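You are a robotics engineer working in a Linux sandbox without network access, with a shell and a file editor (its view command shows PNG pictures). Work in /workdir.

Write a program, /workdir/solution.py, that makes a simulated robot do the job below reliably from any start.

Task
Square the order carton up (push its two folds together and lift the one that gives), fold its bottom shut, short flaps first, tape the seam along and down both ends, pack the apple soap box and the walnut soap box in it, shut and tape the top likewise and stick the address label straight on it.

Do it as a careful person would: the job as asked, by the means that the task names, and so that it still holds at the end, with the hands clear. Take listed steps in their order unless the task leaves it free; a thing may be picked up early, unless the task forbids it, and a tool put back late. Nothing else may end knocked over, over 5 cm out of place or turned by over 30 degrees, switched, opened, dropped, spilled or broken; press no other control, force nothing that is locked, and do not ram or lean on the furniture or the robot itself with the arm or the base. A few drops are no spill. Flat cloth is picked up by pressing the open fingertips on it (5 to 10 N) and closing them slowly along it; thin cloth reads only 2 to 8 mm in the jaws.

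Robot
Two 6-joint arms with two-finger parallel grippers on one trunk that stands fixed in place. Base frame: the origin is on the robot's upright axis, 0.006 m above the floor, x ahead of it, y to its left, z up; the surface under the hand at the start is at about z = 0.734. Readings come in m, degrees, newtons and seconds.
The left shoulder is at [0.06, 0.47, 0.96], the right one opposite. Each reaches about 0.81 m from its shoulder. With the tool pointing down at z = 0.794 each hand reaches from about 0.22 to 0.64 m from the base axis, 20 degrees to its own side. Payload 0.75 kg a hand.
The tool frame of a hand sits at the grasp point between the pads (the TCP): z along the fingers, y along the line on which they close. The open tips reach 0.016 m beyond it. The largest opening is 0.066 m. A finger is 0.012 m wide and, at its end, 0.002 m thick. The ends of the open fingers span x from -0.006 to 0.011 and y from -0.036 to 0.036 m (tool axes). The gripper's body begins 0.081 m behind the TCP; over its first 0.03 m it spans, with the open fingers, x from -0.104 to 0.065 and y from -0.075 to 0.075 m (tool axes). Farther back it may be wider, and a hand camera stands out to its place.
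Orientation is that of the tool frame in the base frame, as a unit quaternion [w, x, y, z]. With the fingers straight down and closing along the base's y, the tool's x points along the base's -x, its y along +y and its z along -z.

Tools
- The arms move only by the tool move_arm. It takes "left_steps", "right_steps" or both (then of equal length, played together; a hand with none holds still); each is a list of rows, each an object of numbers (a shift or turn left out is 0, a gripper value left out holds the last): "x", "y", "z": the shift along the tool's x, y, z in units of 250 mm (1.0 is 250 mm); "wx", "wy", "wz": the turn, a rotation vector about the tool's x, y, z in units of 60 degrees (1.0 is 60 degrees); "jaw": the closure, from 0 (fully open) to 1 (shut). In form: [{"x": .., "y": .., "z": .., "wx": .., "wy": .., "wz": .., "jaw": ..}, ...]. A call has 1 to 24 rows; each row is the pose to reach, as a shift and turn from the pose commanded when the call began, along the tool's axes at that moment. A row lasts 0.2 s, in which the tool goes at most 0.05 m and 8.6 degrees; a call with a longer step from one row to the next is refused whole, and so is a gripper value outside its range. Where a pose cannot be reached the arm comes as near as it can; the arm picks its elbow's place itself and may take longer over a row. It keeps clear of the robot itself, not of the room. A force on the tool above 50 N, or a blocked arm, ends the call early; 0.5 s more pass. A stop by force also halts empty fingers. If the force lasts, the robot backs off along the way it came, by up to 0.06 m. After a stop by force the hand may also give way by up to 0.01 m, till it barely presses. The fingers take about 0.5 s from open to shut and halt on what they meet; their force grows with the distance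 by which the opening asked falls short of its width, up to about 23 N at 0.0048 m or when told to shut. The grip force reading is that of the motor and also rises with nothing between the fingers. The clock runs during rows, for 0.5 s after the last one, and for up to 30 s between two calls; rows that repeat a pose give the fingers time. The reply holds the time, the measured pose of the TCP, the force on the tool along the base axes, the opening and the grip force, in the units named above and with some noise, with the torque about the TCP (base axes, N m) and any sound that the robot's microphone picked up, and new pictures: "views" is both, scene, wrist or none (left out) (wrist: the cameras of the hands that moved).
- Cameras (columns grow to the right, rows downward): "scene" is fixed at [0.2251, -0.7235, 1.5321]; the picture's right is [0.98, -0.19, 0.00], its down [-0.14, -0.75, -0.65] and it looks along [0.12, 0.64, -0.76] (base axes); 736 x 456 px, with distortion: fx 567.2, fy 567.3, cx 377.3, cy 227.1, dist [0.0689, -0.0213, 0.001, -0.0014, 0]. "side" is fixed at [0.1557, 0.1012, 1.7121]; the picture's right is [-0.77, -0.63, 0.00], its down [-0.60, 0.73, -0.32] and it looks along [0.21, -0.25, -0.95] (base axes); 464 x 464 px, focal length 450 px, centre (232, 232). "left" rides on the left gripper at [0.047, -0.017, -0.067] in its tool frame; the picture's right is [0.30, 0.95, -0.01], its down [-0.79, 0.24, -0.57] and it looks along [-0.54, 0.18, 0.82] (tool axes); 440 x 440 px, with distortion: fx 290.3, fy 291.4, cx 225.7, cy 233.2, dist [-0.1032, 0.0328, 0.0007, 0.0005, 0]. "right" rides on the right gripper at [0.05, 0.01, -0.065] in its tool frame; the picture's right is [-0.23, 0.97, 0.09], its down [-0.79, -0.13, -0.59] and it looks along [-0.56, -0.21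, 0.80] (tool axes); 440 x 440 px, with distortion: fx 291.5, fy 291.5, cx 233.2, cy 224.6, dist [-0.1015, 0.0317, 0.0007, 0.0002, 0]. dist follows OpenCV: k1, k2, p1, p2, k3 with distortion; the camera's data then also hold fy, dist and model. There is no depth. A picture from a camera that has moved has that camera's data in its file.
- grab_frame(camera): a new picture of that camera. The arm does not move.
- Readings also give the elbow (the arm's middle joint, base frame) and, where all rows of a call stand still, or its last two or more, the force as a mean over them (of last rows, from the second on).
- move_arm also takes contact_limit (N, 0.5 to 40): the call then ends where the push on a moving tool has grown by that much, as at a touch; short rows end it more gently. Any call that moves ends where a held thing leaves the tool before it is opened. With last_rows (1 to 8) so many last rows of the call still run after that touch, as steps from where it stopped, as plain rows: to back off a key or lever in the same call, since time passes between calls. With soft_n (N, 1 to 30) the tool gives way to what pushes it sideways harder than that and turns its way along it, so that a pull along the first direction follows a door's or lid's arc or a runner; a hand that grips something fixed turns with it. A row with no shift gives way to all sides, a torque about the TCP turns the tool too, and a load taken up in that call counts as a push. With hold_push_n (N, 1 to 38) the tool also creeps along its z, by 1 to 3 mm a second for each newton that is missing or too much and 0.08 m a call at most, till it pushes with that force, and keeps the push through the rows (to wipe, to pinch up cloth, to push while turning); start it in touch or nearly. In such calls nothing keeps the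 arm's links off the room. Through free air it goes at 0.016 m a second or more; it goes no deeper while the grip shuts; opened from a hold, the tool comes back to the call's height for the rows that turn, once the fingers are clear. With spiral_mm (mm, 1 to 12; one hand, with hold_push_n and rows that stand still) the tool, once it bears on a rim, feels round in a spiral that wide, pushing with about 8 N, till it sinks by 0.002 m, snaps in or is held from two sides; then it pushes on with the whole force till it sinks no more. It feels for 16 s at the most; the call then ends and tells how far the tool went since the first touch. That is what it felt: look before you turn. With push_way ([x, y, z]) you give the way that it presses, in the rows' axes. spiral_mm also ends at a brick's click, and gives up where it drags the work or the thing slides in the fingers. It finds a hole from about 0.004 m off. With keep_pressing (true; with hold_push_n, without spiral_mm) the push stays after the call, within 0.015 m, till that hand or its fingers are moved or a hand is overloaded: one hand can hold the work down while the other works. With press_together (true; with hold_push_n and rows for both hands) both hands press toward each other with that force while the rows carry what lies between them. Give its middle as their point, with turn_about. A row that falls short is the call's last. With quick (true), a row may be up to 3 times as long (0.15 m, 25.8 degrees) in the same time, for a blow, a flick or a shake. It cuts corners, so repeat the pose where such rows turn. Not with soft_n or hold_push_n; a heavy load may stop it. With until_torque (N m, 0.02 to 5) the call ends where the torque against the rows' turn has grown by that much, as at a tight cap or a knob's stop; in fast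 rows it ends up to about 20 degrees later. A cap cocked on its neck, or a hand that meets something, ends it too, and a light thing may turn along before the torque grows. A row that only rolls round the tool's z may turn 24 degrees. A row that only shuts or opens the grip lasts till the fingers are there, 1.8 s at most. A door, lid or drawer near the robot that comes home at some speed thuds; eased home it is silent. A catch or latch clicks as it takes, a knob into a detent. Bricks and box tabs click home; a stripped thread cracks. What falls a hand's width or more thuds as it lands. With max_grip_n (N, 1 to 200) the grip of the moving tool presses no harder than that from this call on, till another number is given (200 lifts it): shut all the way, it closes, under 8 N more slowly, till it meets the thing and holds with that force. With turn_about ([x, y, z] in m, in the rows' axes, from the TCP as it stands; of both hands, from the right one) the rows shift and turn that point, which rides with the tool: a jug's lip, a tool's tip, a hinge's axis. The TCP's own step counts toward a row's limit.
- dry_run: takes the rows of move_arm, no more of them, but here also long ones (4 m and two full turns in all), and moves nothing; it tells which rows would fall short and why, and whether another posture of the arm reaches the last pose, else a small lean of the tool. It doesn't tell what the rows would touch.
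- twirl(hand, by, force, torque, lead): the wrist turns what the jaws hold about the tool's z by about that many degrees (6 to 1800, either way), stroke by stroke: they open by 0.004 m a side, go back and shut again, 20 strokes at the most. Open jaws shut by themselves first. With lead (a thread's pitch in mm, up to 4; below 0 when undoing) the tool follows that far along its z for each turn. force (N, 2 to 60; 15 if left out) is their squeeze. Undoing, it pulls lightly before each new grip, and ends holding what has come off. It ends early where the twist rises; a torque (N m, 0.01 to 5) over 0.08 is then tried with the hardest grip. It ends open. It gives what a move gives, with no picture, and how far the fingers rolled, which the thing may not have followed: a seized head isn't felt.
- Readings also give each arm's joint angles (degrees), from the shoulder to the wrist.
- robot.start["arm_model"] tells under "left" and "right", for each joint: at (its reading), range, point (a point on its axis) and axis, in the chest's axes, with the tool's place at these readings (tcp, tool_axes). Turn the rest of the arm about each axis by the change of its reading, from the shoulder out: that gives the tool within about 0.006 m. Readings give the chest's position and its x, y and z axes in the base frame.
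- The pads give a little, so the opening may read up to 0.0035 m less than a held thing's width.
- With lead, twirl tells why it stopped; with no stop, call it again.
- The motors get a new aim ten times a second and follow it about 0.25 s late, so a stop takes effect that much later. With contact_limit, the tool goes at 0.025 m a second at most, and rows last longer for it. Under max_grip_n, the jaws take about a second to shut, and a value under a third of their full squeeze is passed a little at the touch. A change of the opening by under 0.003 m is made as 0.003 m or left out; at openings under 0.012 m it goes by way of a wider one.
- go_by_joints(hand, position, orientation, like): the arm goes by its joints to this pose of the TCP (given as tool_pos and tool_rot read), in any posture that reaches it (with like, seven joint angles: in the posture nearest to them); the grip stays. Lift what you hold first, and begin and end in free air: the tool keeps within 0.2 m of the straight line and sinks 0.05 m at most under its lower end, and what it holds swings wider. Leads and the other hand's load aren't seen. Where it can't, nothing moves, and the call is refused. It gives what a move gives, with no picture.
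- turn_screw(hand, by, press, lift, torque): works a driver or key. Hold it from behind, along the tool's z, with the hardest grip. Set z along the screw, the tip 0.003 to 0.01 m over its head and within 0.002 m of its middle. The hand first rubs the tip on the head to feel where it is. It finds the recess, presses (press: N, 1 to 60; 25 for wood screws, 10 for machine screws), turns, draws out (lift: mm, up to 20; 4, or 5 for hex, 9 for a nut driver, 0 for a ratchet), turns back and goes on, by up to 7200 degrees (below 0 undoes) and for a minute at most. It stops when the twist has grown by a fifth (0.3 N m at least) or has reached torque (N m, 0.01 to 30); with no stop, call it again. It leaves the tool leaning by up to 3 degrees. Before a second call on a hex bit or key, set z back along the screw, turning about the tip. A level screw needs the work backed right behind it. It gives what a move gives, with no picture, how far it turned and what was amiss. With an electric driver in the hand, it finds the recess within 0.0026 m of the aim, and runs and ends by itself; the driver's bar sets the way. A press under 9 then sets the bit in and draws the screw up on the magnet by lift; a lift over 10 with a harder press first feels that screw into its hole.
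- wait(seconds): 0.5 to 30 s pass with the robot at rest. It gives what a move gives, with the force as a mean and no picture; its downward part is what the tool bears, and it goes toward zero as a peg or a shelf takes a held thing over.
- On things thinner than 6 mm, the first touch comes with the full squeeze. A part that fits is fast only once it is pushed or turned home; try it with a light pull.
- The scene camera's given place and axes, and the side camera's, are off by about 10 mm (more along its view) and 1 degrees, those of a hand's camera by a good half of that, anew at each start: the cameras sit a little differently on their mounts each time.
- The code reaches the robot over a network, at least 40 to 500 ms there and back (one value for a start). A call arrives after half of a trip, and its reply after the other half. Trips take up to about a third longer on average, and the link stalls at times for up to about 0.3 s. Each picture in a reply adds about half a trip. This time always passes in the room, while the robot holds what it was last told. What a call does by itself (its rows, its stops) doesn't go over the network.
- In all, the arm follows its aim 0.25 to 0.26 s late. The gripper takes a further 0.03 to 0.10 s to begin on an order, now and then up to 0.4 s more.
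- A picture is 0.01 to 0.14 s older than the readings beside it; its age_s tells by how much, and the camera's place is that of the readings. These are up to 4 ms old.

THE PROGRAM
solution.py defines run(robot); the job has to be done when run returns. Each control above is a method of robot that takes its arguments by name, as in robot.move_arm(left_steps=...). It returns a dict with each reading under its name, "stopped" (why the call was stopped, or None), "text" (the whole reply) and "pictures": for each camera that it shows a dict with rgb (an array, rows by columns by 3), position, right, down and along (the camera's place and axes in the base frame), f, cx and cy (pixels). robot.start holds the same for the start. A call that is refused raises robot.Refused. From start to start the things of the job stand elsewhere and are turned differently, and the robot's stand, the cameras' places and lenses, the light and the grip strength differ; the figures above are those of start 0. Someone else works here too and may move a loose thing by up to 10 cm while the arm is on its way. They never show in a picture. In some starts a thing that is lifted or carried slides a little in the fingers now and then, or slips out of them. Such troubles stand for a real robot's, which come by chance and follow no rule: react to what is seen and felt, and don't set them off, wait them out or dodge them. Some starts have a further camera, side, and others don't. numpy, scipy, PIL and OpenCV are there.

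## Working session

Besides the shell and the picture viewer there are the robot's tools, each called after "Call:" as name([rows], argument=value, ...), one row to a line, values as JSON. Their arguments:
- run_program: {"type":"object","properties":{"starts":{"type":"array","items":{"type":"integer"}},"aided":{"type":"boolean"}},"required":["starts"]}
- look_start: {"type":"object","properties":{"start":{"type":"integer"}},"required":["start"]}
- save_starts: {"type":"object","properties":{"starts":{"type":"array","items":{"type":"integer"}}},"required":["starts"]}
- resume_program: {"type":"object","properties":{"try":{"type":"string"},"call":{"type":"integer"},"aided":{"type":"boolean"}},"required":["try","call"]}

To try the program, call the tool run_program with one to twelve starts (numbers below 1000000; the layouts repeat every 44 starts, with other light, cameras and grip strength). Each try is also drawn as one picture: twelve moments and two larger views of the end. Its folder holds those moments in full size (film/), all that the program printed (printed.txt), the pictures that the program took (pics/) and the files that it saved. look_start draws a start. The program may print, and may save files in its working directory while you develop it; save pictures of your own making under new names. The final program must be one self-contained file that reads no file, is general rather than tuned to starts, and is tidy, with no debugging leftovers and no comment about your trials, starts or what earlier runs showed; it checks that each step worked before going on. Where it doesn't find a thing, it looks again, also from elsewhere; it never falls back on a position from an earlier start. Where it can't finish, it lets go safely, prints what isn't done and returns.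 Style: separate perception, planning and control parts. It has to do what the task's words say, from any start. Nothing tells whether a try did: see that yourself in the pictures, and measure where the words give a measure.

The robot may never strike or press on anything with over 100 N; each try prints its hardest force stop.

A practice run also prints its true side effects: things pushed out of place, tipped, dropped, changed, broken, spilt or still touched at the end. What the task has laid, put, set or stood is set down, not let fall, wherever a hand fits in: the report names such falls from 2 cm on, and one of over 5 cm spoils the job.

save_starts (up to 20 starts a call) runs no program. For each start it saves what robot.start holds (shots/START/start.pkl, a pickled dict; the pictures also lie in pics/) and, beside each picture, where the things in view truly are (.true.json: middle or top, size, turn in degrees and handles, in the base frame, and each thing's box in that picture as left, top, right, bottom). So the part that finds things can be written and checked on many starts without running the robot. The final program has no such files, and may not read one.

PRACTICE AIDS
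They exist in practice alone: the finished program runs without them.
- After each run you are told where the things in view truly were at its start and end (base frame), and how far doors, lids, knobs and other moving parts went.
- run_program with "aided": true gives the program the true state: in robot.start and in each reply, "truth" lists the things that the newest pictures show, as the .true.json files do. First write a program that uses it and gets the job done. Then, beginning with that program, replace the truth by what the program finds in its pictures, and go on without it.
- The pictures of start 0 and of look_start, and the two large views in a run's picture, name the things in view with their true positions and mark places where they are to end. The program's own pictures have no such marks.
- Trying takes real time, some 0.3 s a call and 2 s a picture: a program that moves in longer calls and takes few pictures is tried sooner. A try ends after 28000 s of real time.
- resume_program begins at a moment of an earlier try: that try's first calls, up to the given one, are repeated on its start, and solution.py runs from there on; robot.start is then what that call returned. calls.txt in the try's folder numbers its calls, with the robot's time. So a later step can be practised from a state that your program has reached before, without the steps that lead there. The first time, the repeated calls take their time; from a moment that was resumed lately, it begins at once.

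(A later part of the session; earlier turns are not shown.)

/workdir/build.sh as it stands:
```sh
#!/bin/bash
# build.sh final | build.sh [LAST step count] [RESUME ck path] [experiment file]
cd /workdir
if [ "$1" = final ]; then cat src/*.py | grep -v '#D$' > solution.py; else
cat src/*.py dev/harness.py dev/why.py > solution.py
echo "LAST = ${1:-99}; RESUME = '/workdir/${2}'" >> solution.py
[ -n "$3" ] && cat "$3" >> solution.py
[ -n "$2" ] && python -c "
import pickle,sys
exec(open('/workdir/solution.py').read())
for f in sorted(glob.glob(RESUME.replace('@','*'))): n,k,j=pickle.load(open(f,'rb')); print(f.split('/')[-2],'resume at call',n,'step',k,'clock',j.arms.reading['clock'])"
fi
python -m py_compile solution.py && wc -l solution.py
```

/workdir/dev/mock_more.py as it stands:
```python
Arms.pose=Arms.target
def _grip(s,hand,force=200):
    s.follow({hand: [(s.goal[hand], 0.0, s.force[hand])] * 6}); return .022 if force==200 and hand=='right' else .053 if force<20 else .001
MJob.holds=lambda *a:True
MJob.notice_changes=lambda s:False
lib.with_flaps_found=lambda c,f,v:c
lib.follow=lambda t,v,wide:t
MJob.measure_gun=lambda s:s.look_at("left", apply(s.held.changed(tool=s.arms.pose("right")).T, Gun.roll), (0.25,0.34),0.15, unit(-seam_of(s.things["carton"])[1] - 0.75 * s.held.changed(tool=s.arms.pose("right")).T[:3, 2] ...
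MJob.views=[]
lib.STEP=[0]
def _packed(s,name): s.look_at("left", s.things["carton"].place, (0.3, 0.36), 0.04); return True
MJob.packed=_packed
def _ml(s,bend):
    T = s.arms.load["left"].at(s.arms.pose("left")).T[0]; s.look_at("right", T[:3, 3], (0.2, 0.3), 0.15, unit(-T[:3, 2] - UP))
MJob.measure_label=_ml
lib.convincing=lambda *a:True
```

```bash
cd /workdir && cat src/80_job.py src/85_steps.py src/90_run.py
```

```text
# ======================================================================================
# The job
# ======================================================================================

TABLE_GUESS = 0.737
SEARCHES = {  # where on the table to search: the thing at the middle of that area, its half size, turns and step
    "carton": (LyingCarton(0.39, -0.13, -90, TABLE_GUESS), (0.22, 0.3), (42, 3.5), 0.012),
    "leaflet": (Leaflet(0.75, -0.15, -90, TABLE_GUESS), (0.2, 0.4), (40, 4), 0.012),
    "feeder": (Feeder(0.5, 0.15, -90, TABLE_GUESS), (0.27, 0.4), (64, 8), 0.009),
    "gun": (Gun(0.46, -0.55, 10, TABLE_GUESS), (0.22, 0.22), (77, 7), 0.009),
    **{name: (Soap(0.45, 0.1, 0, TABLE_GUESS).changed(tint=tint), (0.3, 0.45), (84, 12), 0.007) for name, tint in Soap.tints.items()}}


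class Worker:
    """Looking and reaching, as all steps of the job use them."""

    def __init__(self, robot):
        self.robot, self.things, self.views = robot, {}, []
        self.carried = {}  # for a hand: the name of a thing, how it lay, and the hand's pose on it
        self.calibration = Calibration(robot.start["pictures"])
        self.fixed = [name for name in self.calibration.cameras if name not in HANDS]
        self.arms = Arms(robot, self.calibration.arms)
        self.planner = Planner(self.arms, self.things)
        self.mounts = {hand: inverse(self.arms.read_pose(hand)) @ self.view(hand, robot.start).given for hand in HANDS}

    def view(self, camera, reply=None, margin=0.008):
        picture = (reply or self.robot.grab_frame(camera=camera))["pictures"][camera]
        joints, gaps = ({hand: read(hand) for hand in HANDS} for read in (self.arms.joints, self.arms.opening))
        return self.calibration.prepare(View(camera, picture, joints, gaps), margin)

    def look(self, *hands, margin=0.008):
        return [self.view(camera, margin=margin) for camera in (*self.fixed, *hands)]

    def go(self, hand, q, gap=None):
        gap = self.arms.gap[hand] if gap is None else gap
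        if abs(q - self.arms.goal[hand]).max() > 0.002 or gap != self.arms.gap[hand]:
            path = self.planner.route(hand, q, max(gap, self.arms.gap[hand]))
            self.arms.travel(hand, path, gap, 0.6 if len(self.arms.load[hand].half) else 1.0)

    def approach(self, motion):
        """Bring the hands to where a motion begins, the one whose place is free first."""
        moves = list(zip(motion.hands, (q[0] for q in motion.q), motion.keys[0].gap))
        moves.sort(key=lambda move: -self.arms.models[move[0]].boxes(*move[1:]).clearance(self.arms.boxes(OTHER[move[0]])))
        for move in moves:
            self.go(*move)

    def park(self, *hands):
        for hand in hands:
            q = np.radians([-25 if hand == "right" else 0, -62, 150, 0, 55, 0])
            if abs(q - self.arms.goal[hand]).max() > 0.01:
                self.go(hand, q)
                self.arms.restate(hand)

    def look_at(self, hand, target, distances=(0.25, 0.4), slant=0.4, way=-UP):
        poses = self.planner.viewpoints(hand, self.mounts[hand], target, distances, slant, 250, way)
        self.approach(self.planner.choose("look there", poses, margin=0.03))
        return self.view(hand)

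    def search(self, name, views):
        thing, half, turns, step = SEARCHES[name]
        table = self.things["carton"].table if self.things else TABLE_GUESS
        return locate(turned(thing.changed(table=table), *turns), views, half, step, 5)

    def track(self, name, *hands, **expected):
        """Find a thing where it is expected, else round about, else from other places. Gives it as it is now."""
        thing = self.things[name] = self.things[name].changed(**expected)
        views = self.look(*hands)
        for wide in (0, 1, 1, 2, 2):
            found = follow(thing, views, wide)
            CMP(name, found, views)  #D
            if convincing(found, views):
                self.things[name], self.views = found, views
                return found
            if wide:
                free = [hand for hand in HANDS if self.arms.free(hand)]
                if not free:
                    break
                hand = min(free, key=lambda hand: np.linalg.norm(Arm(hand).shoulder - thing.place))
                self.park(*set(free) - {hand})
                views = [self.look_at(hand, thing.solids().corners().mean((0, 1)), (0.3, 0.45))] + self.look()
        raise Trouble(f"the {name} is not to be seen")

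    def track_after(self, name, motion, **expected):
        """Find a thing where a motion should have left it."""
        T = motion.keys[-1].work.T[0] @ inverse(motion.keys[0].work.T[0]) @ self.things[name].T
        return self.track(name, *motion.hands, x=T[0, 3], y=T[1, 3], yaw=azimuth(T[:3, 0]), **expected)

    def notice_changes(self):
        """Has a loose thing gone from its place to another one that the last views show?"""
        moved = False
        for name in {*LOOSE, "feeder"} & set(self.things):
            thing = self.things[name]
            if not convincing(thing, self.views):
                found = follow(thing, self.views, 1)
                if convincing(found, self.views) and apart(found, thing) > 0.012 and agreement(found, self.views)[0] > 0.6:
                    D("moved!", name); CMP(name, found, self.views)  #D
                    self.things[name], moved = found, True
        return moved

    def reach(self, purpose, name, make, **choices):
        """Choose a motion on a thing and go to its start. Look again from there, and start anew if anything has moved."""
        for _ in range(4):
            before = self.things[name]
            motion = self.planner.choose(purpose, self.planner.options(name, before, make, **choices), [name])
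            D(purpose, {k: v for k, v in motion.choice.items() if np.isscalar(v) or k == 'styles'}, motion.cost)  #D
            self.approach(motion)
            if apart(before, self.track(name, *filter(self.arms.free, motion.hands))) < 0.01 and not self.notice_changes():
                motion = next(alternatives(make, self.things[name], **only(motion.choice)))
                self.arms.start(motion)
                return motion
        raise Trouble(f"the {name} doesn't stay where it is")

    def holds(self, hand, thing):
        return abs(self.arms.opening(hand) + 0.001 - thing.breadth) < 0.006

    def take_hold(self, hand, name):
        self.arms.grip(hand, self.things[name].squeeze)
        if not self.holds(hand, self.things[name]):
            raise Trouble(f"the {name} is not between the fingers")

    def take(self, name, **skill):
        motion = self.reach(f"take the {name}", name, **skill)
        hand, thing = motion.hands[0], self.things[name]
        self.arms.play(motion, 0)
        self.arms.true_up([hand])
        self.take_hold(hand, name)
        self.carried[hand] = name, self.things.pop(name), motion.grip
        self.arms.carry(hand, thing.solids().at(inverse(thing.T @ motion.grip)), thing.weight)
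        self.arms.play(motion, 1)

    def put_back(self, hand):
        """Lay what the hand carries where it lay, or else find where it has fallen."""
        name, thing, grip = self.carried[hand]
        if self.holds(hand, thing):
            motion = self.planner.choose(f"put the {name} back", alternatives(laying, thing=close_to(thing), hand=[hand], grip=[grip]), margin=0)
            self.approach(motion)
            self.arms.true_up([hand])
            self.arms.play(motion, 0)
            self.things[name] = motion.choice["thing"]
        else:
            motion, below = None, self.arms.pose(hand) @ inverse(grip)
            self.things[name] = thing.changed(x=below[0, 3], y=below[1, 3], yaw=azimuth(below[:3, 0]))
        del self.carried[hand]
        self.arms.release(hand, thing.gap)
        if motion:
            self.arms.play(motion, 1)

    def withdraw(self):
        """Stop pushing, let go of what is not being carried, and draw the hands back from whatever they touch."""
        self.arms.play(self.arms.here(HANDS).to(force=0, rows=4))
        for hand in HANDS:
            if self.arms.free(hand) and self.arms.opening(hand) > self.arms.gap[hand] + 0.003:
                self.arms.release(hand, min(self.arms.opening(hand) + 0.02, OPEN))
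            if self.arms.boxes(hand).clearance(self.planner.obstacles([hand])) < 0.015:
                self.arms.play(self.planner.retreat(hand))

    def let_go(self):
        """From whatever the hands were doing, put down what they carry and bring them clear."""
        self.withdraw()
        self.park(*set(HANDS) - set(self.carried))
        for hand in list(self.carried):
            self.put_back(hand)
            self.park(hand)

    def calibration_views(self, hand, carton, count=7):
        """Pictures of the flat carton from postures that differ as much as they can."""
        postures = np.zeros((0, 6))
        for farthest, slant in ((0.45, 0.6), (0.55, 0.8), (0.62, 0.9), (0.7, 0.9)):
            if len(postures) < 30:
                poses = self.planner.viewpoints(hand, self.mounts[hand], carton.middle[:3, 3], (farthest - 0.17, farthest), slant, 400)
                q = np.reshape([motion.q[0][0] for motion in self.planner.feasible(poses, margin=0.05)], (-1, 6))
                postures = np.vstack([postures, q[(headroom(q) > 10) & (abs(q[:, 3]) < 1.7) & (abs(q[:, 4]) > 0.25)]])
        chosen = [postures[0]]
        for _ in range(count):
            chosen.append(postures[np.linalg.norm((postures[:, None] - chosen) * [2, 2, 2, 1, 1.5, 0.6], axis=2).min(1).argmax()])
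        views = []
        for q in sorted(chosen[1:], key=lambda q: q[5]):
            self.go(hand, q)
            views.append(self.view(hand, margin=0.025))
        self.park(hand)
        return views

    def calibrate(self):
        """Find the errors of the arms' and cameras' readings, and the table's height, from the flat carton."""
        self.things.clear()
        first = self.search("carton", [self.view(self.fixed[0], self.robot.start, 0.025)])
        self.things.update(carton=first, unexplored=Unexplored(0, 0, 0, TABLE_GUESS))
        for hand in HANDS:
            self.arms.restate(hand)
        self.park(*HANDS)
        for enough in (0.72, 0.62, 0.5):
            views = self.look(margin=0.025)
            finds = [refine(first, views[:1])] + [self.search("carton", [view]) for view in views]
            carton = max(finds, key=lambda find: max(evidence(find, [view]) for view in views) * resemblance(find, views))
            for hand in HANDS:
                views += self.calibration_views(hand, carton)
            carton = self.calibration.begin(carton, views, self.mounts)
            CMP("carton", carton, views)  #D
            if all(agreement(carton, [view for view in views if view.name == hand])[0] > enough for hand in HANDS):
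                self.things["carton"] = carton
                return views
            self.calibration.adopt(0 * self.calibration.x)
            first = carton
        raise Trouble("the flat carton is not to be found")

    def survey(self):
        """Find all the things and the table's edge, and refine the calibration on them."""
        earlier = self.calibrate()
        views, missing, table = self.look(), list(SEARCHES)[1:], self.things["carton"].table
        for scatter in (0, 0.1, 0.1):
            for hand, spots in (("left", ((0.42, 0.28), (0.42, 0.05))), ("right", ((0.46, -0.53),))):
                spots = self.planner.random.uniform(-scatter, scatter, 2) + spots
                views += [self.look_at(hand, np.array([x, y, table]), (0.4, 0.48), 0.25) for x, y in spots]
                self.park(hand)
            for name in list(missing):
                thing = self.search(name, views)
                CMP(name, thing, views)  #D
                if convincing(thing, views):
                    self.things[name] = thing
                    missing.remove(name)
            if not missing:
                break
        if set(missing) - {"leaflet"}:
            raise Trouble("not to be found: " + ", ".join(missing))
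        del self.things["unexplored"]
        things = self.calibration.improve(list(self.things.values()), earlier + views, (3, 2, 1.5, 1))
        self.things.update(zip(list(self.things), things))
        self.planner.table_edge = table_edge(things, earlier + views)
        D("edge", self.planner.table_edge[:2, [0, 3]].ravel())  #D


class Job(Worker):
    """The steps of the job. Each looks, plans, acts and checks what came of it."""

    gun_home = held = None  # where the tape gun lay at first, and how it sits in the hand
    pinch = None  # how the fingers sit on the label

    def steps(self):
        return [("find the things", self.survey),
                ("make room", self.make_room),
                ("square the carton up", self.square),
                ("stand it bottom up", self.stand_up),
                ("fold the bottom's short flaps", partial(self.fold, SHORT)),
                ("shut and tape the bottom", self.shut),
                ("put the tape gun back", self.put_gun_back),
                ("turn the carton over", self.turn_over),
                ("pack the apple soap box", partial(self.pack, "apple", -1)),
                ("pack the walnut soap box", partial(self.pack, "walnut", 1)),
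                ("fold the top's short flaps", partial(self.fold, SHORT)),
                ("shut and tape the top", self.shut),
                ("put the tape gun back", self.put_gun_back),
                ("leave the tape gun as it lay", self.restore_gun),
                ("take the label", self.take_label),
                ("lay the label on the carton", self.lay_label),
                ("press the label on", self.press_label)]

    def recover(self):
        """After a step has gone wrong: bring the hands clear, see anew how everything stands, and tidy up."""
        self.let_go()
        if self.planner.table_edge is not None:
            self.things["carton"] = with_flaps_found(self.track("carton"), SHORT + LONG, self.views)
            for name in set(self.things) - {"carton", "leaflet"}:
                if name in Soap.tints and self.things["carton"].below and self.packed(name):
                    del self.things[name]
                else:
                    self.track(name)
            self.tidy()

    def shift(self, name, plan):
        """Push or carry a thing as planned."""
        self.park(*set(HANDS) - set(plan.hands))
        motion, hand = self.reach(f"move the {name}", name, plan.make, **only(plan.choice)), plan.hands[0]
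        if name == "gun":
            self.gun_home = self.gun_home or self.things["gun"]
        self.arms.play(motion, 0)
        self.arms.true_up(plan.hands)
        if plan.make is moving:
            self.take_hold(hand, name)
        self.arms.play(motion, 1)
        ST(*plan.hands)  #D
        if plan.make is moving:
            self.arms.release(hand, motion.keys[-1].gap[0])
        self.arms.play(motion, 2)
        self.track_after(name, motion)

    def tidy(self, *motions):
        """Put the loose things where they are to hand, and out of the way of the work and of these motions."""
        zones = [self.planner.swept(motion) for motion in motions]
        for _ in range(8):
            name, plan = next(((name, plan) for name, plan in tidying_plans(self.planner, zones) if plan), (None, None))
            if not plan:
                break
            self.shift(name, plan)
        D("astray", [name for name in LOOSE if name in self.things and not well_placed(self.planner, name, self.things[name], zones, 0.01)].__repr__())  #D
        self.park(*HANDS)

    def make_room(self):
        for _ in range(6):
            motions = squaring_plan(self.planner, self.things["carton"])
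            D("plan", [m.cost for m in motions])  #D
            self.tidy(*motions)
            if motions[0].make is squaring:
                return
            self.shift("carton", motions[0])

    def square(self):
        raised = 0.0
        for _ in range(6):
            carton = self.things["carton"]
            if carton.corner > 66:
                return
            flat = carton.corner < 10
            motion = self.reach("square the carton up", "carton", squaring, raised=[raised if flat else -0.005], **SQUARING_CHOICES)
            self.arms.play(motion, 0)
            self.arms.true_up(HANDS, 0.0008)
            self.arms.play(motion, 1)
            wider = self.arms.spread()
            D("-- wider", wider); ST(); self.look(); TR()  #D
            raised += 0.002 * np.sign(wider)
            if flat and not -0.009 < wider < 0.013:  # the pad has slid over the carton, or has lifted all of it
                self.arms.play(motion, 1, back=True)
                self.arms.play(self.arms.here(HANDS).to(force=0, rows=3).by(np.outer([-0.02, 0.02], carton.T[:3, 0]), step=0.007).by(0.05 * UP))
                self.track("carton", *HANDS, corner=10)
                continue
            self.arms.play(motion, 2)
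            self.arms.wait(6)
            D("-- over"); ST(); self.look(); TR()  #D
            self.arms.play(motion, 3)
            self.track_after("carton", motion, corner=80)
            TR(); CK("sq%d" % _)  #D
        raise Trouble("the carton doesn't stay open")

    def move_carton(self, station, after, way):
        goal = station.find(self.planner, self.things["carton"], after, way)
        motion = self.reach("move the carton", "carton", goal=[goal], **way)
        for phase in range(4):
            self.arms.play(motion, phase)
            D("  spread", self.arms.spread())  #D
            if self.arms.spread() < -0.02:
                raise Trouble("the carton is not between the hands")
        self.arms.play(motion, 4)
        self.things["carton"] = goal
        self.track("carton", *HANDS)

    def bring(self, station):
        for _ in range(4):
            carton = self.things["carton"]
            if station.cost(self.planner, carton) < np.inf:
                return
            self.move_carton(station, carton, PUSHING)
        raise Trouble("the carton doesn't get to where it is needed")

    def stand_up(self):
        carton = self.things["carton"]
        if isinstance(carton, LyingCarton):
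            self.move_carton(FOLDING_STATION, Carton(0, 0, 0, carton.table), STANDING_UP)

    def turn_over(self):
        if not self.things["carton"].below:
            self.bring(FLIPPING_STATION)
            self.move_carton(PACKING_STATION, flipped(self.things["carton"]), dict(LIFTING, turn=(180, -180)))

    def hard_enough(self, motion):
        """A folding motion that has begun, with as much force as the creases turn out to need."""
        hard, choice = 1.0, motion.choice
        while self.arms.spread() > 0.004 + 0.003 * len(choice["flaps"]):
            hard += 0.3
            if hard > 2:
                self.arms.play(motion, 0, 1, back=True)
                raise Trouble("a flap doesn't give")
            motion = folding(self.things["carton"], hard=hard, **choice)
            self.arms.play(motion.end_of(1))
            D("  harder", hard, self.arms.spread())  #D
        return motion

    def fold(self, flaps):
        """Fold the short flaps in together, or the long ones in turn."""
        station, rest, enough = (FOLDING_STATION, 90, 81) if flaps == SHORT else (SHUTTING_STATION, 54, 42)
        for _ in range(6):
            standing = tuple(flap for flap in flaps if self.things["carton"].flaps[flap] < enough)[:1 + (flaps == SHORT)]
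            if not standing:
                return
            self.bring(station)
            motion = self.reach("fold the flaps", "carton", **FOLDING[standing])
            self.arms.play(motion, 0)
            self.arms.true_up(HANDS)
            self.arms.play(motion, 1)
            ST(); self.look(); TR(); D("  spread", self.arms.spread())  #D
            motion = self.hard_enough(motion)
            self.arms.play(motion, 2)
            self.arms.wait(4)
            ST(); self.look(); TR()  #D
            self.arms.play(motion, 3)
            self.things["carton"] = self.things["carton"].folded(standing, rest)
            self.things["carton"] = with_flaps_found(self.track("carton", *HANDS), flaps, self.views)
            D("flaps", self.things["carton"].flaps); TR()  #D
        raise Trouble("the flaps don't stay folded")

    def measure_gun(self):
        """The left hand looks how the tape gun sits in the right one."""
        held, ahead = self.held.changed(tool=self.arms.pose("right")), seam_of(self.things["carton"])[1]
        for _ in range(3):
            views = [self.look_at("left", apply(held.T, Gun.roll), (0.25, 0.34), 0.15, unit(-ahead - 0.75 * held.T[:3, 2] - 0.7 * UP))] + self.look()
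            found = max((refine(other, views, (9, 6, 4, 2, 1.3, 1), y=0.005) for other in turned(held.moved((0, 0), 14), 21, 7)),
                        key=lambda other: evidence(other, views))
            D("held", found.x, found.y, found.yaw, [np.round(agreement(found, [v]), 2) for v in views], resemblance(found, views)); DRAW("held", views, found)  #D
            if "red tape gun" in PX.fresh: D("  true middle", (apply(inverse(found.T), PX.truth["red tape gun"]["centre"]) * 1e3 - 29 * UP).round())  #D
            if convincing(found, views, tinted=0):
                self.held = found.changed(tool=np.eye(4))
                self.arms.load["right"] = self.held.solids()
                return
        raise Trouble("the tape gun doesn't sit right in the hand")

    def stroke(self, *without):
        strokes = alternatives(carton=[self.things["carton"]], held=[self.held], pull=[1.2], **TAPING)
        return self.planner.choose("tape the seam", strokes, ["carton", *without], margin=0)

    def put_gun_back(self):
        self.let_go()
        self.track("gun")

    def restore_gun(self):
        for _ in range(3):
            gun = self.things["gun"]
            if np.linalg.norm(gun.place - self.gun_home.place) < 0.032 and abs(wrap(gun.yaw - self.gun_home.yaw)) < 20:
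                return self.park("right")
            plan = moving_plan(self.planner, "gun", close_to(self.gun_home))
            if plan:
                self.shift("gun", plan)
        raise Trouble("the tape gun doesn't get back to its place")

    def roll(self, stroke, *phases):
        """Play phases of the taping stroke, pulling harder where the roller falls behind."""
        for phase in phases:
            self.arms.heard = ""
            for attempt in range(5):
                motion = taping(**stroke.choice)
                keys = [key for key in motion.keys if key.phase == phase]
                self.arms.play(motion.end_of(phase) if attempt else motion, phase)
                before, wanted, now = (apply(T @ inverse(self.held.grip), Gun.roller) for T in (keys[-2].T[0], keys[-1].T[0], self.arms.pose("right")))
                behind = (wanted - now) @ unit(wanted - before)
                top, a = seam_of(self.things["carton"]); D("  roller", phase, (np.array([a, UP, np.cross(UP, a)]) @ (now - top) * 1e3).round(), "behind", behind, "pull", stroke.choice["pull"])  #D
                if behind < 0.005:
                    break
                stroke.choice["pull"] += min(100 * behind, 2)
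            else:
                raise Trouble("the tape gun's roller doesn't get on")
            if "snap" in self.arms.heard and phase in (2, 3) or "rip" not in self.arms.heard:
                raise Trouble("the tape doesn't run off in one piece")

    def tape(self):
        """With the gun at the far end, the left hand shuts the flaps; it makes way when the tape holds them."""
        self.approach(self.stroke())
        self.arms.true_up(["right"])
        self.measure_gun()
        astride = self.reach("hold the flaps down", "carton", **HOLDING_ASTRIDE)
        self.arms.play(astride, 0)
        self.things["carton"] = self.things["carton"].folded()
        carton = self.track("carton", "left")
        stroke = self.stroke("left")
        beside = self.planner.keeping_clear(self.planner.swept(stroke, work=False))
        aside = beside.choose("hold the carton", alternatives(carton=[carton], **HOLDING_ASIDE), ["carton", "right"], margin=0)
        self.arms.start(stroke)
        self.arms.play(stroke, 0)
        self.roll(stroke, 1, 2)
        self.look("left"); TR()  #D
        self.arms.play(astride, 1)
        self.approach(aside)
        self.arms.true_up(["left"])
        self.arms.play(aside, 0)
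        self.roll(stroke, 3, 4)
        self.things["carton"] = carton.folded().changed(taped=True)
        self.arms.play(stroke, 5)
        self.arms.play(stroke, 6)
        self.arms.play(aside, 1)

    def shut(self):
        if self.things["carton"].taped:
            return
        self.fold(LONG)
        self.bring(TAPING_STATION)
        self.park("left")
        CK("long%d" % STEP[0])  #D
        self.take("gun", **TAKING_GUN)
        _, gun, grip = self.carried["right"]
        self.gun_home, self.held = self.gun_home or gun, HeldGun(np.degrees(np.arcsin(grip[0, 2])))
        self.tape()

    def packed(self, name):
        """Look into the carton from above: does this soap box lie in it?"""
        carton = self.things["carton"]
        view = self.look_at("left", carton.place, (0.3, 0.36), 0.04)
        floor = apply(carton.T, list(product(spread(0.1, 0.01), spread(0.07, 0.01), [0.038])))
        D("  packed", name, view.likeness(floor, Soap.tints[name])[0].sum())  #D
        return view.likeness(floor, Soap.tints[name])[0].sum() > 4

    def pack(self, name, slot):
        if name not in self.things:
            return
        self.bring(PACKING_STATION)
        self.park("right")
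        self.take(name, **TAKING_SOAP)
        self.look("left")  #D
        motion = self.reach("reach into the carton", "carton", hand=["left"], slot=[slot], **PACKING)
        self.arms.play(motion, 0)
        ST("left"); self.look("left"); TR()  #D
        soap = self.carried.pop("left")[1]
        self.arms.release("left")
        self.arms.play(motion, 1)
        if not self.packed(name):
            self.things[name] = soap
            raise Trouble(f"the {name} soap box is not in the carton")

    def take_label(self):
        self.track("carton")
        self.bring(LABEL_STATION)
        self.park("right")
        motion = self.reach("take the label", "feeder", **TAKING_LABEL)
        self.arms.play(motion, 0)
        self.arms.true_up(["left"])
        self.arms.grip("left")
        self.arms.play(motion, 1)
        self.pinch = label_grip(motion.choice["swing"], motion.choice["roll"])
        self.arms.carry("left", Label.local_solids.at(inverse(self.pinch) @ about(0 * X, X, -SAG) @ pose(Label.length / 2 * Y)), 0)

    def measure_label(self, bend):
        """The right hand looks how the label sits in the left one, which holds it at this slope."""
        tool = self.arms.pose("left")
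        T = self.arms.load["left"].at(tool).T[0]
        views = [self.look_at("right", T[:3, 3], (0.2, 0.3), 0.15, unit(-T[:3, 2] - UP))] + self.look()
        label = Label(*T[:2, 3], azimuth(T[:3, 0]), T[2, 3]).changed(slope=bend + SAG)
        variants = [variant.changed(droop=droop) for variant in turned(label, 24, 4) for droop in spread(8, 8)]
        label = locate(variants, views, (0.02, 0.02), 0.005, table=0.005, slope=6, droop=6)
        CMP("label", label, views)  #D
        if resemblance(label, views) < 0.4:
            raise Trouble("the label is not in the hand")
        self.pinch = inverse(label.changed(droop=0).T @ pose(-Label.length / 2 * Y, rotation(X, label.slope - bend))) @ tool

    def lay_label(self):
        """The right hand holds the label's far end down while the left fingers come off its glue."""
        choice = self.reach("lay the label on the carton", "carton", grip=[self.pinch], **LAYING_LABEL).choice
        self.measure_label(choice["bend"])
        carton = self.track("carton", "right")
        motion = laying_label(carton, **dict(choice, grip=self.pinch))
        self.arms.start(motion)
        self.arms.play(motion, 0)
        spots = [(0.045 * choice["way"], 0.04), (0.025 * choice["way"], 0.04)]
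        press = self.planner.choose("hold the label down", alternatives(carton=[carton], hand=["right"], spots=[spots], **PRESSING), ["carton"])
        self.approach(press)
        self.arms.play(press, 0)
        self.arms.carry("left", Boxes(), 0)
        self.arms.play(motion, 1)
        self.arms.play(press, 1)

    def press_label(self):
        self.park("left")
        spots = [(way * along, gap) for way, gap in ((1, 0.018), (-1, 0.052)) for along in spread(0.048, 0.016)]
        self.arms.play(self.reach("press the label on", "carton", hand=["right"], spots=[spots], **PRESSING))
        top, ahead = seam_of(self.things["carton"])
        self.look_at("right", top, (0.24, 0.3), 0.1)
        carton = self.track("carton", "right")
        label = follow(Label(*top[:2], carton.yaw + 90, top[2]), self.views, wide=0)
        CMP("label", label, self.views)  #D
        self.park("right")
        if not convincing(label, self.views) or abs(wrap(label.yaw - carton.yaw, 90)) > 6:
            raise Trouble("the label doesn't lie straight on the carton")


def run(robot):
    job = Job(robot)

    def succeeds(*actions):
        try:
            for action in actions:
                action()
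        except (Trouble, robot.Refused) as trouble:
            D(traceback.format_exc())  #D
            print("Trouble:", trouble)
            return False
        return True

    for k, (_, step) in enumerate(job.steps()):
        if not succeeds(step) and not any(succeeds(job.recover, step) for _ in range(3)):
            succeeds(job.let_go) or succeeds(job.withdraw)
            print("Not done:", "; ".join(words for words, _ in job.steps()[k:]))
            return
    print("The carton is packed, taped and labelled.")
```

```bash
cd /workdir && cat src/70_control.py && cat dev/harness.py && cat dev/mock.py
```

```text
# ======================================================================================
# Control
# ======================================================================================

ROW_NAMES, ROW_UNITS = ("x", "y", "z", "wx", "wy", "wz"), np.repeat([0.25, np.pi / 3], 3)


class Slipped(Trouble):
    """What a hand held has left it."""


class Arms:
    """Moves the arms along planned paths, making up for the friction and softness of their joints."""

    def __init__(self, robot, models):
        self.robot, self.reading, self.models = robot, robot.start, models
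        self.aim = {hand: self.read_pose(hand) for hand in HANDS}  # the pose last commanded
        self.goal = {hand: self.joints(hand) for hand in HANDS}  # the posture that it should bring about
        self.gap = dict.fromkeys(HANDS, OPEN)
        self.force = dict.fromkeys(HANDS, np.zeros(3))
        self.load = dict.fromkeys(HANDS, Boxes())  # what is carried, in the tool's frame, from its heavy middle to its working end
        self.weight = dict.fromkeys(HANDS, 0.0)
        self.sense = dict.fromkeys(HANDS, np.zeros(6))  # which way each joint last moved
        self.trim = dict.fromkeys(HANDS, np.zeros((2, 6)))  # the lag beyond the model's, for either sense
        self.heard = ""

    def read_pose(self, hand):
        return pose(self.reading[hand + "_tool_pos"], Rotation.from_quat(np.roll(self.reading[hand + "_tool_rot"], -1)).as_matrix())

    def joints(self, hand):
        return np.radians(np.delete(self.reading[hand + "_joint angles"], 2))

    def opening(self, hand):
        return self.reading[hand + "_finger_gap"]

    def flipped(self, hand):
        """Is the wrist bent backward?"""
        return (self.goal[hand] + self.models[hand].offsets)[4] < 0

    def give(self, hand, q, force):
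        """How far the joints give when the hand bears its load and pushes with this force."""
        if not len(self.load[hand].half):
            return self.models[hand].give(q, force)
        middle, end = self.load[hand].T[[0, -1], :3, 3]
        return self.models[hand].give(q, self.weight[hand] * UP, middle) + self.models[hand].give(q, force, end)

    def posture(self, hand):
        """The joint readings, less what the joints give unseen under load."""
        return self.joints(hand) - FLEX * self.give(hand, self.joints(hand), self.force[hand])

    def pose(self, hand):
        """Where the tool truly is."""
        return self.models[hand].forward(self.posture(hand))

    def target(self, hand):
        """Where the tool is meant to be."""
        return self.models[hand].forward(self.goal[hand])

    def spread(self):
        """How much farther apart the hands are than they are meant to be."""
        return np.subtract(*(np.linalg.norm((T("left") - T("right"))[:3, 3]) for T in (self.pose, self.target)))

    def boxes(self, hand):
        return self.models[hand].boxes(self.joints(hand), self.opening(hand), load=self.load[hand])

    def free(self, hand):
        return not len(self.load[hand].half) and not self.force[hand].any()

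    def restate(self, hand):
        """Command the aim outright, so that the rows that follow count from a known pose."""
        T = self.aim[hand]
        try:
            self.reading = self.robot.go_by_joints(hand=hand, position=T[:3, 3].tolist(), like=list(self.reading[hand + "_joint angles"]),
                                                   orientation=np.roll(Rotation.from_matrix(T[:3, :3]).as_quat(), 1).tolist())
        except self.robot.Refused:
            pass

    def command(self, hand, q, force, sense):
        """The pose to command so that the arm takes the posture q while the fingertips push with the force."""
        model = self.models[hand]
        trim = (self.trim[hand] * (1 + np.outer([-1, 1], sense))).sum(0) / 2
        q = np.clip(q + (1 + FLEX) * self.give(hand, q, force) - model.lag(q, sense) - trim, *(LIMITS + [0.01, -0.01]).T)
        return Arm(hand).forward(np.maximum(q, [-9, -9, 0.36, -9, -9, -9]))

    def follow(self, tracks, **options):
        """Play a track of (posture, opening, force) for each of the given hands."""
        hands, rows = list(tracks), []
        last = [(self.aim[hand], self.goal[hand], self.sense[hand]) for hand in hands]
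        for states in zip(*tracks.values()):
            senses = [np.clip(sense + (q - goal) / 0.003, -1, 1) for (q, _, _), (_, goal, sense) in zip(states, last)]
            aims = np.array([self.command(hand, q, force, sense) for hand, (q, _, force), sense in zip(hands, states, senses)])
            rows.append((aims, states, senses))
            last = [(aim, q, sense) for aim, (q, _, _), sense in zip(aims, states, senses)]
        while rows:
            before = [np.array([self.aim[hand] for hand in hands])] + [row[0] for row in rows]
            rows = [(aims, *row[1:]) for start, row in zip(before, rows) for aims in steps(start, row[0], 0.049, 8.5)]
            rows = rows[self.send(hands, rows[:24], **options):]

    def send(self, hands, rows, **call):
        """One call of move_arm; gives how many of the rows were played."""
        for k, hand in enumerate(hands):
            moves = twist(inverse(self.aim[hand]) @ np.array([aims[k] for aims, _, _ in rows])) / ROW_UNITS
            call[hand + "_steps"] = [dict(zip(ROW_NAMES, move), jaw=float(np.clip(1 - states[k][1] / OPEN, 0, 1)))
                                     for move, (_, states, _) in zip(moves.tolist(), rows)]
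        self.reading = self.robot.move_arm(**call)
        self.heard += str(self.reading.get("heard"))
        stopped, where = self.reading["stopped"], re.search(r"stopped in row (\d+)", self.reading["text"])
        played = min(max(int(where.group(1)), 1), len(rows)) if stopped and where else len(rows)
        for hand, aim, state, sense in zip(hands, *rows[played - 1]):
            self.aim[hand], self.sense[hand] = self.read_pose(hand) if stopped else aim, sense
            self.goal[hand], self.gap[hand], self.force[hand] = state
        if stopped and ("left the tool" not in stopped or any(len(self.load[hand].half) for hand in hands)):
            for hand in hands:
                self.goal[hand], self.force[hand] = self.joints(hand), np.zeros(3)
            raise (Slipped if "left the tool" in stopped else Trouble)(stopped)
        return played - bool(stopped)

    def travel(self, hand, path, gap, speed=1.0):
        """Go along a path in joint space, starting and ending softly."""
        T = Arm(hand).forward(path)
        work = np.maximum(effort(T[:-1], T[1:], 0.044, 7.7), np.degrees(abs(np.diff(path, axis=0))).max(1) / 12) / speed
        count = int(work.sum()) + 3
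        pace = np.minimum(np.minimum(np.arange(count) + 1, count - np.arange(count)), 3)
        marks = np.cumsum(pace) / pace.sum() * work.sum()
        rows = np.transpose([np.interp(marks, np.r_[0, np.cumsum(work)], joint) for joint in path.T])
        self.trim[hand] = self.trim[hand] * (count < 5)
        self.follow({hand: [(q, gap if 2 * k >= count - 3 else self.gap[hand], np.zeros(3)) for k, q in enumerate(rows)]})

    def play(self, motion, *phases, back=False):
        """Play a motion, or some phases of it, from where the hands are."""
        tracks = {hand: [] for hand in motion.hands}
        T, force, gap = (np.array([now(hand) for hand in motion.hands]) for now in (self.target, self.force.get, self.gap.get))
        for key in motion.keys[::-1 if back else 1]:
            if key.phase in phases or not phases:
                way = steps(T, key.T, key.step, key.turn, key.rows)
                for part, poses in zip(np.arange(1, len(way) + 1) / len(way), way):
                    for hand, at, push, opening in zip(motion.hands, poses, force + part * (key.force - force), gap + part * (key.gap - gap)):
                        q = self.models[hand].backward(at, self.flipped(hand))
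                        if headroom(q) < -3:
                            raise Trouble(f"the {hand} arm doesn't reach")
                        tracks[hand].append((q, opening, push))
                T, force, gap = key.T, key.force, key.gap
        self.follow(tracks)

    def here(self, hands, **how):
        """A motion that begins where the hands are."""
        hands = (hands,) if isinstance(hands, str) else hands
        return Motion(hands, *([now(hand) for hand in hands] for now in (self.target, self.gap.get)), force=[self.force[hand] for hand in hands], **how)

    def true_up(self, hands, tolerance=0.0012):
        """In free air: correct the command till the joints read as they should."""
        for _ in range(3):
            astray = [hand for hand in hands if effort(self.pose(hand), self.target(hand), tolerance, 1) > 1]
            for hand in astray:
                off, sense = self.posture(hand) - self.goal[hand], self.sense[hand]
                self.trim[hand] = self.trim[hand] + off * np.clip(1 + 0.6 * np.outer([-1, 1], sense), 0, 1)
                self.sense[hand] = np.where(abs(off) > 0.002, -np.sign(off), sense)
            if astray:
                self.follow({hand: [(self.goal[hand], self.gap[hand], self.force[hand])] for hand in astray})

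    def start(self, motion):
        """From close by, come exactly to where a motion begins."""
        self.play(Motion(motion.hands, motion.keys[0].T, motion.keys[0].gap))
        self.true_up(motion.hands)

    def grip(self, hand, force=200):
        self.follow({hand: [(self.goal[hand], 0.0, self.force[hand])] * 6}, max_grip_n=force)

    def carry(self, hand, load, weight):
        self.load[hand], self.weight[hand] = load, weight

    def release(self, hand, gap=OPEN):
        self.load[hand] = Boxes()
        self.follow({hand: [(self.goal[hand], gap, self.force[hand])] * 3}, max_grip_n=200)

    def wait(self, seconds):
        self.reading = self.robot.wait(seconds=seconds)


# ---- dev harness ----
import pickle, sys, types, traceback, time, glob, os
np.set_printoptions(precision=3, suppress=True, linewidth=200)
_m = types.ModuleType('sol'); sys.modules['sol'] = _m
for _k, _v in list(globals().items()):
    if isinstance(_v, type) and _v.__module__ == Worker.__module__ or _k == 'Worker': setattr(_m, _k, _v)
for _v in list(vars(_m).values()):
    if isinstance(_v, type): _v.__module__ = 'sol'
class Proxy:
    def __init__(s, r): s.r = r; s.start = r.start; s.Refused = r.Refused; s.n = 0; s.truth = {}; s.fresh = set(); s.note(r.start); s.job = None; s.log = open('log.pkl', 'wb'); s.nv = 0
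    def note(s, r):
        for t in r.get('truth') or []: n = t['name'].replace('order carton ', ''); s.truth[n] = t; s.fresh.add(n)
    def __getattr__(s, name):
        def call(**k):
            s.n += 1; r = getattr(s.r, name)(**k)
            if name != 'grab_frame': s.fresh = set()
            s.note(r); a = s.job.arms
            if name == 'grab_frame':
                c = k['camera']; pic = dict(r['pictures'][c]); pic['rgb'] = cv2.imencode('.png', pic['rgb'], [cv2.IMWRITE_PNG_COMPRESSION, 1])[1]
                e = dict(n=s.n, cam=c, pic=pic, truth=r.get('truth'), read={k: v for k, v in a.reading.items() if k not in ('pictures', 'text', 'truth')}, force=dict(a.force), things={n: (type(t).__name__, vars(t)) for n, t in s.job.things.items()}, cal=s.job.calibration.x, seats=getattr(s.job.calibration, 'seats', None), cams=s.job.calibration.cameras)
            else:
                e = dict(n=s.n, call=name, read={k: v for k, v in r.items() if k not in ('pictures', 'truth')}, hands=[h for h in HANDS if h + '_steps' in k])
                if r.get('stopped') or r.get('heard'): D('!', r.get('stopped') or '', r.get('heard') or '')
            pickle.dump(e, s.log); s.log.flush()
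            return r
        return call
_dbg = None
def D(*a):
    _dbg.write('%d %.0fs ' % (PX.n, PX.job.arms.reading['clock']) + ' '.join(str(np.round(x, 3) if isinstance(x, float) else x) for x in a) + '\n'); _dbg.flush()
def TR(tag=''):
    T = PX.truth; S = sorted(PX.fresh)
    D('  >>', tag, ' '.join(''.join(w[0] for w in n.replace('back', 'K').split()) + '=%.0f' % T[n]['now'] for n in S if abs(T[n].get('now', 0)) > 2 and n not in ('back wall', 'right wall')), *[(n[:8], T[n]['centre'], T[n].get('yaw'), T[n].get('tilt')) for n in SHOW if n in S])
def ST(*hands):
    a = PX.job.arms
    for h in hands or HANDS: D('  ', h[0], a.pose(h)[:3, 3], 'err', ((a.pose(h) - a.target(h))[:3, 3] * 1e3).round(), '%.0fdeg' % effort(a.pose(h), a.target(h), 9, 1), 'F', a.reading[h + '_wrist_force'], 'gap', a.opening(h))
def DRAW(tag, views, *things):
    ims = []
    for v in views:
        im = v.rgb.copy(); im[~v.clear, 2] = im[~v.clear, 2] // 2 + 70; P = np.vstack([t.outline().points[v.sees(t.outline(), t.solids())] for t in things]); u = v.project(P)
        lo, hi = np.clip(u.min(0) - 25, 0, v.size - 60).astype(int), np.clip(u.max(0) + 25, 60, v.size).astype(int); sc = 500 / (hi - lo).max()
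        im = cv2.warpAffine(im, np.array([[sc, 0, -sc * lo[0]], [0, sc, -sc * lo[1]]]), (500, 500), flags=cv2.INTER_CUBIC)
        for p in (u - lo) * sc:
            if abs(p).max() < 3000: cv2.circle(im, tuple((p * 8).astype(int)), 7, (0, 255, 0), -1, cv2.LINE_AA, 3)
        cv2.putText(im, '%d %s' % (PX.n, tag), (3, 15), 0, .5, (255, 255, 255)); ims.append(im)
    cv2.imwrite('d%03d_%s.jpg' % (PX.n, tag), np.hstack(ims)[:, :, ::-1])
TRUE = {'carton': 'order carton', 'feeder': 'label feeder', 'gun': 'red tape gun', 'apple': 'apple soap box', 'walnut': 'walnut soap box', 'label': 'address label'}
def CMP(name, t, views):
    g = PX.truth.get(TRUE.get(name)); o = ''
    if g and (TRUE[name] in PX.fresh or name == 'feeder'):
        C = t.solids().T[[0, 2], :3, 3] if name == 'carton' else [t.place + UP * g['size'][2] / 2]
        o = ('err', min(((c - g['centre']) * 1e3 for c in C), key=np.linalg.norm).round(), '%.1f' % wrap(t.yaw - g['yaw'], 180))
    D('  see', name, {k: round(float(v), 3 if k in 'xytable' else 1) for k, v in vars(t).items() if np.isscalar(v)}, 'agr', [(round(float(a), 2), int(n)) for a, n in (agreement(t, [v]) for v in views)], 'res %.2f' % resemblance(t, views), *o); DRAW(name, views, t)
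def CK(tag):
    j = PX.job; keep = j.robot; j.robot = j.arms.robot = None; views = vars(j).pop('views', None)
    pickle.dump((PX.n, STEP[0], j), open('ck_%s.pkl' % tag, 'wb')); j.robot = j.arms.robot = keep; D('CK', tag)
    if views is not None: j.views = views
SHOW = ['order carton']; STEP = [0]; TRIES = 3
def run(robot):
    global PX, _dbg
    PX = Proxy(robot); _dbg = open('dbg.txt', 'w'); first = 0; t0 = time.process_time()
    if robot.start['clock'] > 0:
        PX.n, first, job = pickle.load(open(RESUME.replace('@', os.getcwd().split('_start')[-1]), 'rb')); job.robot = job.arms.robot = PX
        assert abs(job.arms.reading['clock'] - robot.start['clock']) < 40, (job.arms.reading['clock'], robot.start['clock'])
        if 'left_tool_pos' in robot.start: job.arms.reading = robot.start
    else: job = Job(PX)
    PX.job = job; STEP[0] = first
    try:
        for k, (words, step) in list(enumerate(job.steps()))[first:LAST]:
            STEP[0] = k; D('=====', k, words)
            for attempt in range(TRIES):
                try:
                    if attempt: job.recover(); CK('%dr%d' % (k, attempt))
                    step(); break
                except (Trouble, robot.Refused) as e:
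                    if attempt == TRIES - 1: raise
                    D('TROUBLE', repr(e), [l.name for l in traceback.extract_tb(e.__traceback__)][1:]); print('step', k, repr(e)[:100]); job.look(); TR()
            STEP[0] = k + 1; CK(str(k + 1))
        if 'experiment' in globals(): experiment(job)
    except Exception as e:
        D(traceback.format_exc()); print('FAILED in step', STEP[0], repr(e)[:150])
    print('clock %.0f calls %d cpu %.0f' % (job.arms.reading['clock'], PX.n, time.process_time() - t0))
def STEPWISE(job, motion, *phases, every=1, cams=('scene',)):
    keys = [k for k in motion.keys if k.phase in phases or not phases]
    for i in range(0, len(keys), every):
        m = copy.copy(motion); m.keys = keys[i:i + every]; job.arms.play(m); ST(*motion.hands); [job.view(c) for c in cams]; TR()
from mockbot import *
from multiprocessing import Pool
import traceback,lib
LL=pickle.load(open('/workdir/dev/layouts.pkl','rb'))
class MJob(Job):
    def look(s,*h,**k): return []
    def view(s,c,*a,**k): return Job.view(s,c,*a,**k) if a else None
    def track(s,name,*h,**e): s.things[name]=s.things[name].changed(**e); return s.things[name]
    def survey(s):
        for n in SEARCHES: s.things[n]=SEARCHES[n][0].changed(**dict(zip(('x','y','yaw','table'),LL[s.s][n])))
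        s.planner.table_edge=pose((min(t.solids().corners()[...,0].min() for t in s.things.values())-.01,0,0)); s.park(*HANDS)
exec(open('/workdir/dev/mock_more.py').read())
def one(a):
    s,first,last=a; L=[]; t0=time.time(); lib.D=lambda *x:L.append(' '.join(str(list(y.values()) if isinstance(y,dict) else np.round(y,2) if isinstance(y,(float,list,np.ndarray)) else y) for y in x))
    if first:
        try: j=pickle.load(open(f'/tmp/mock_{s}_{first}.pkl','rb'))
        except FileNotFoundError: return f'{s} no state'
    else: j=MJob(Bot(s)); j.s=s
    j.carried=getattr(j,"carried",{})
    try:
        for k,(w,step) in list(enumerate(j.steps()))[first:last]:
            import os
            if os.path.exists(f'/tmp/mock_{s}_{k+1}.pkl'): os.remove(f'/tmp/mock_{s}_{k+1}.pkl')
            step(); pickle.dump(j,open(f'/tmp/mock_{s}_{k+1}.pkl','wb'))
    except Trouble as e: L.append('TROUBLE %d '%k+str(e)); pickle.dump(j,open(f'/tmp/fail_{s}.pkl','wb'))
    except Exception: L.append(traceback.format_exc())
    if os.environ.get('G'): L=[l for l in L if re.search(os.environ['G']+'|TROUBLE|Trace',l)]
    return f'{s:2d} {j.robot.d["clock"]:.0f}s cpu{time.time()-t0:.0f} '+' | '.join(L).replace("'","").replace('np.float64','')
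if __name__=='__main__':
    import os; first,last=map(int,sys.argv[1:3])
    for r in Pool(2).imap(one,[(s,first,last) for s in (list(map(int,sys.argv[3:])) or range(40))]): print(r)
```

```bash
cd /workdir && ./build.sh 99 && df -h /workdir | tail -1 && du -sh runs
```

```text
2663 solution.py
/dev/vda        252G  7.2G   75G   9% /
3.7G	runs
```

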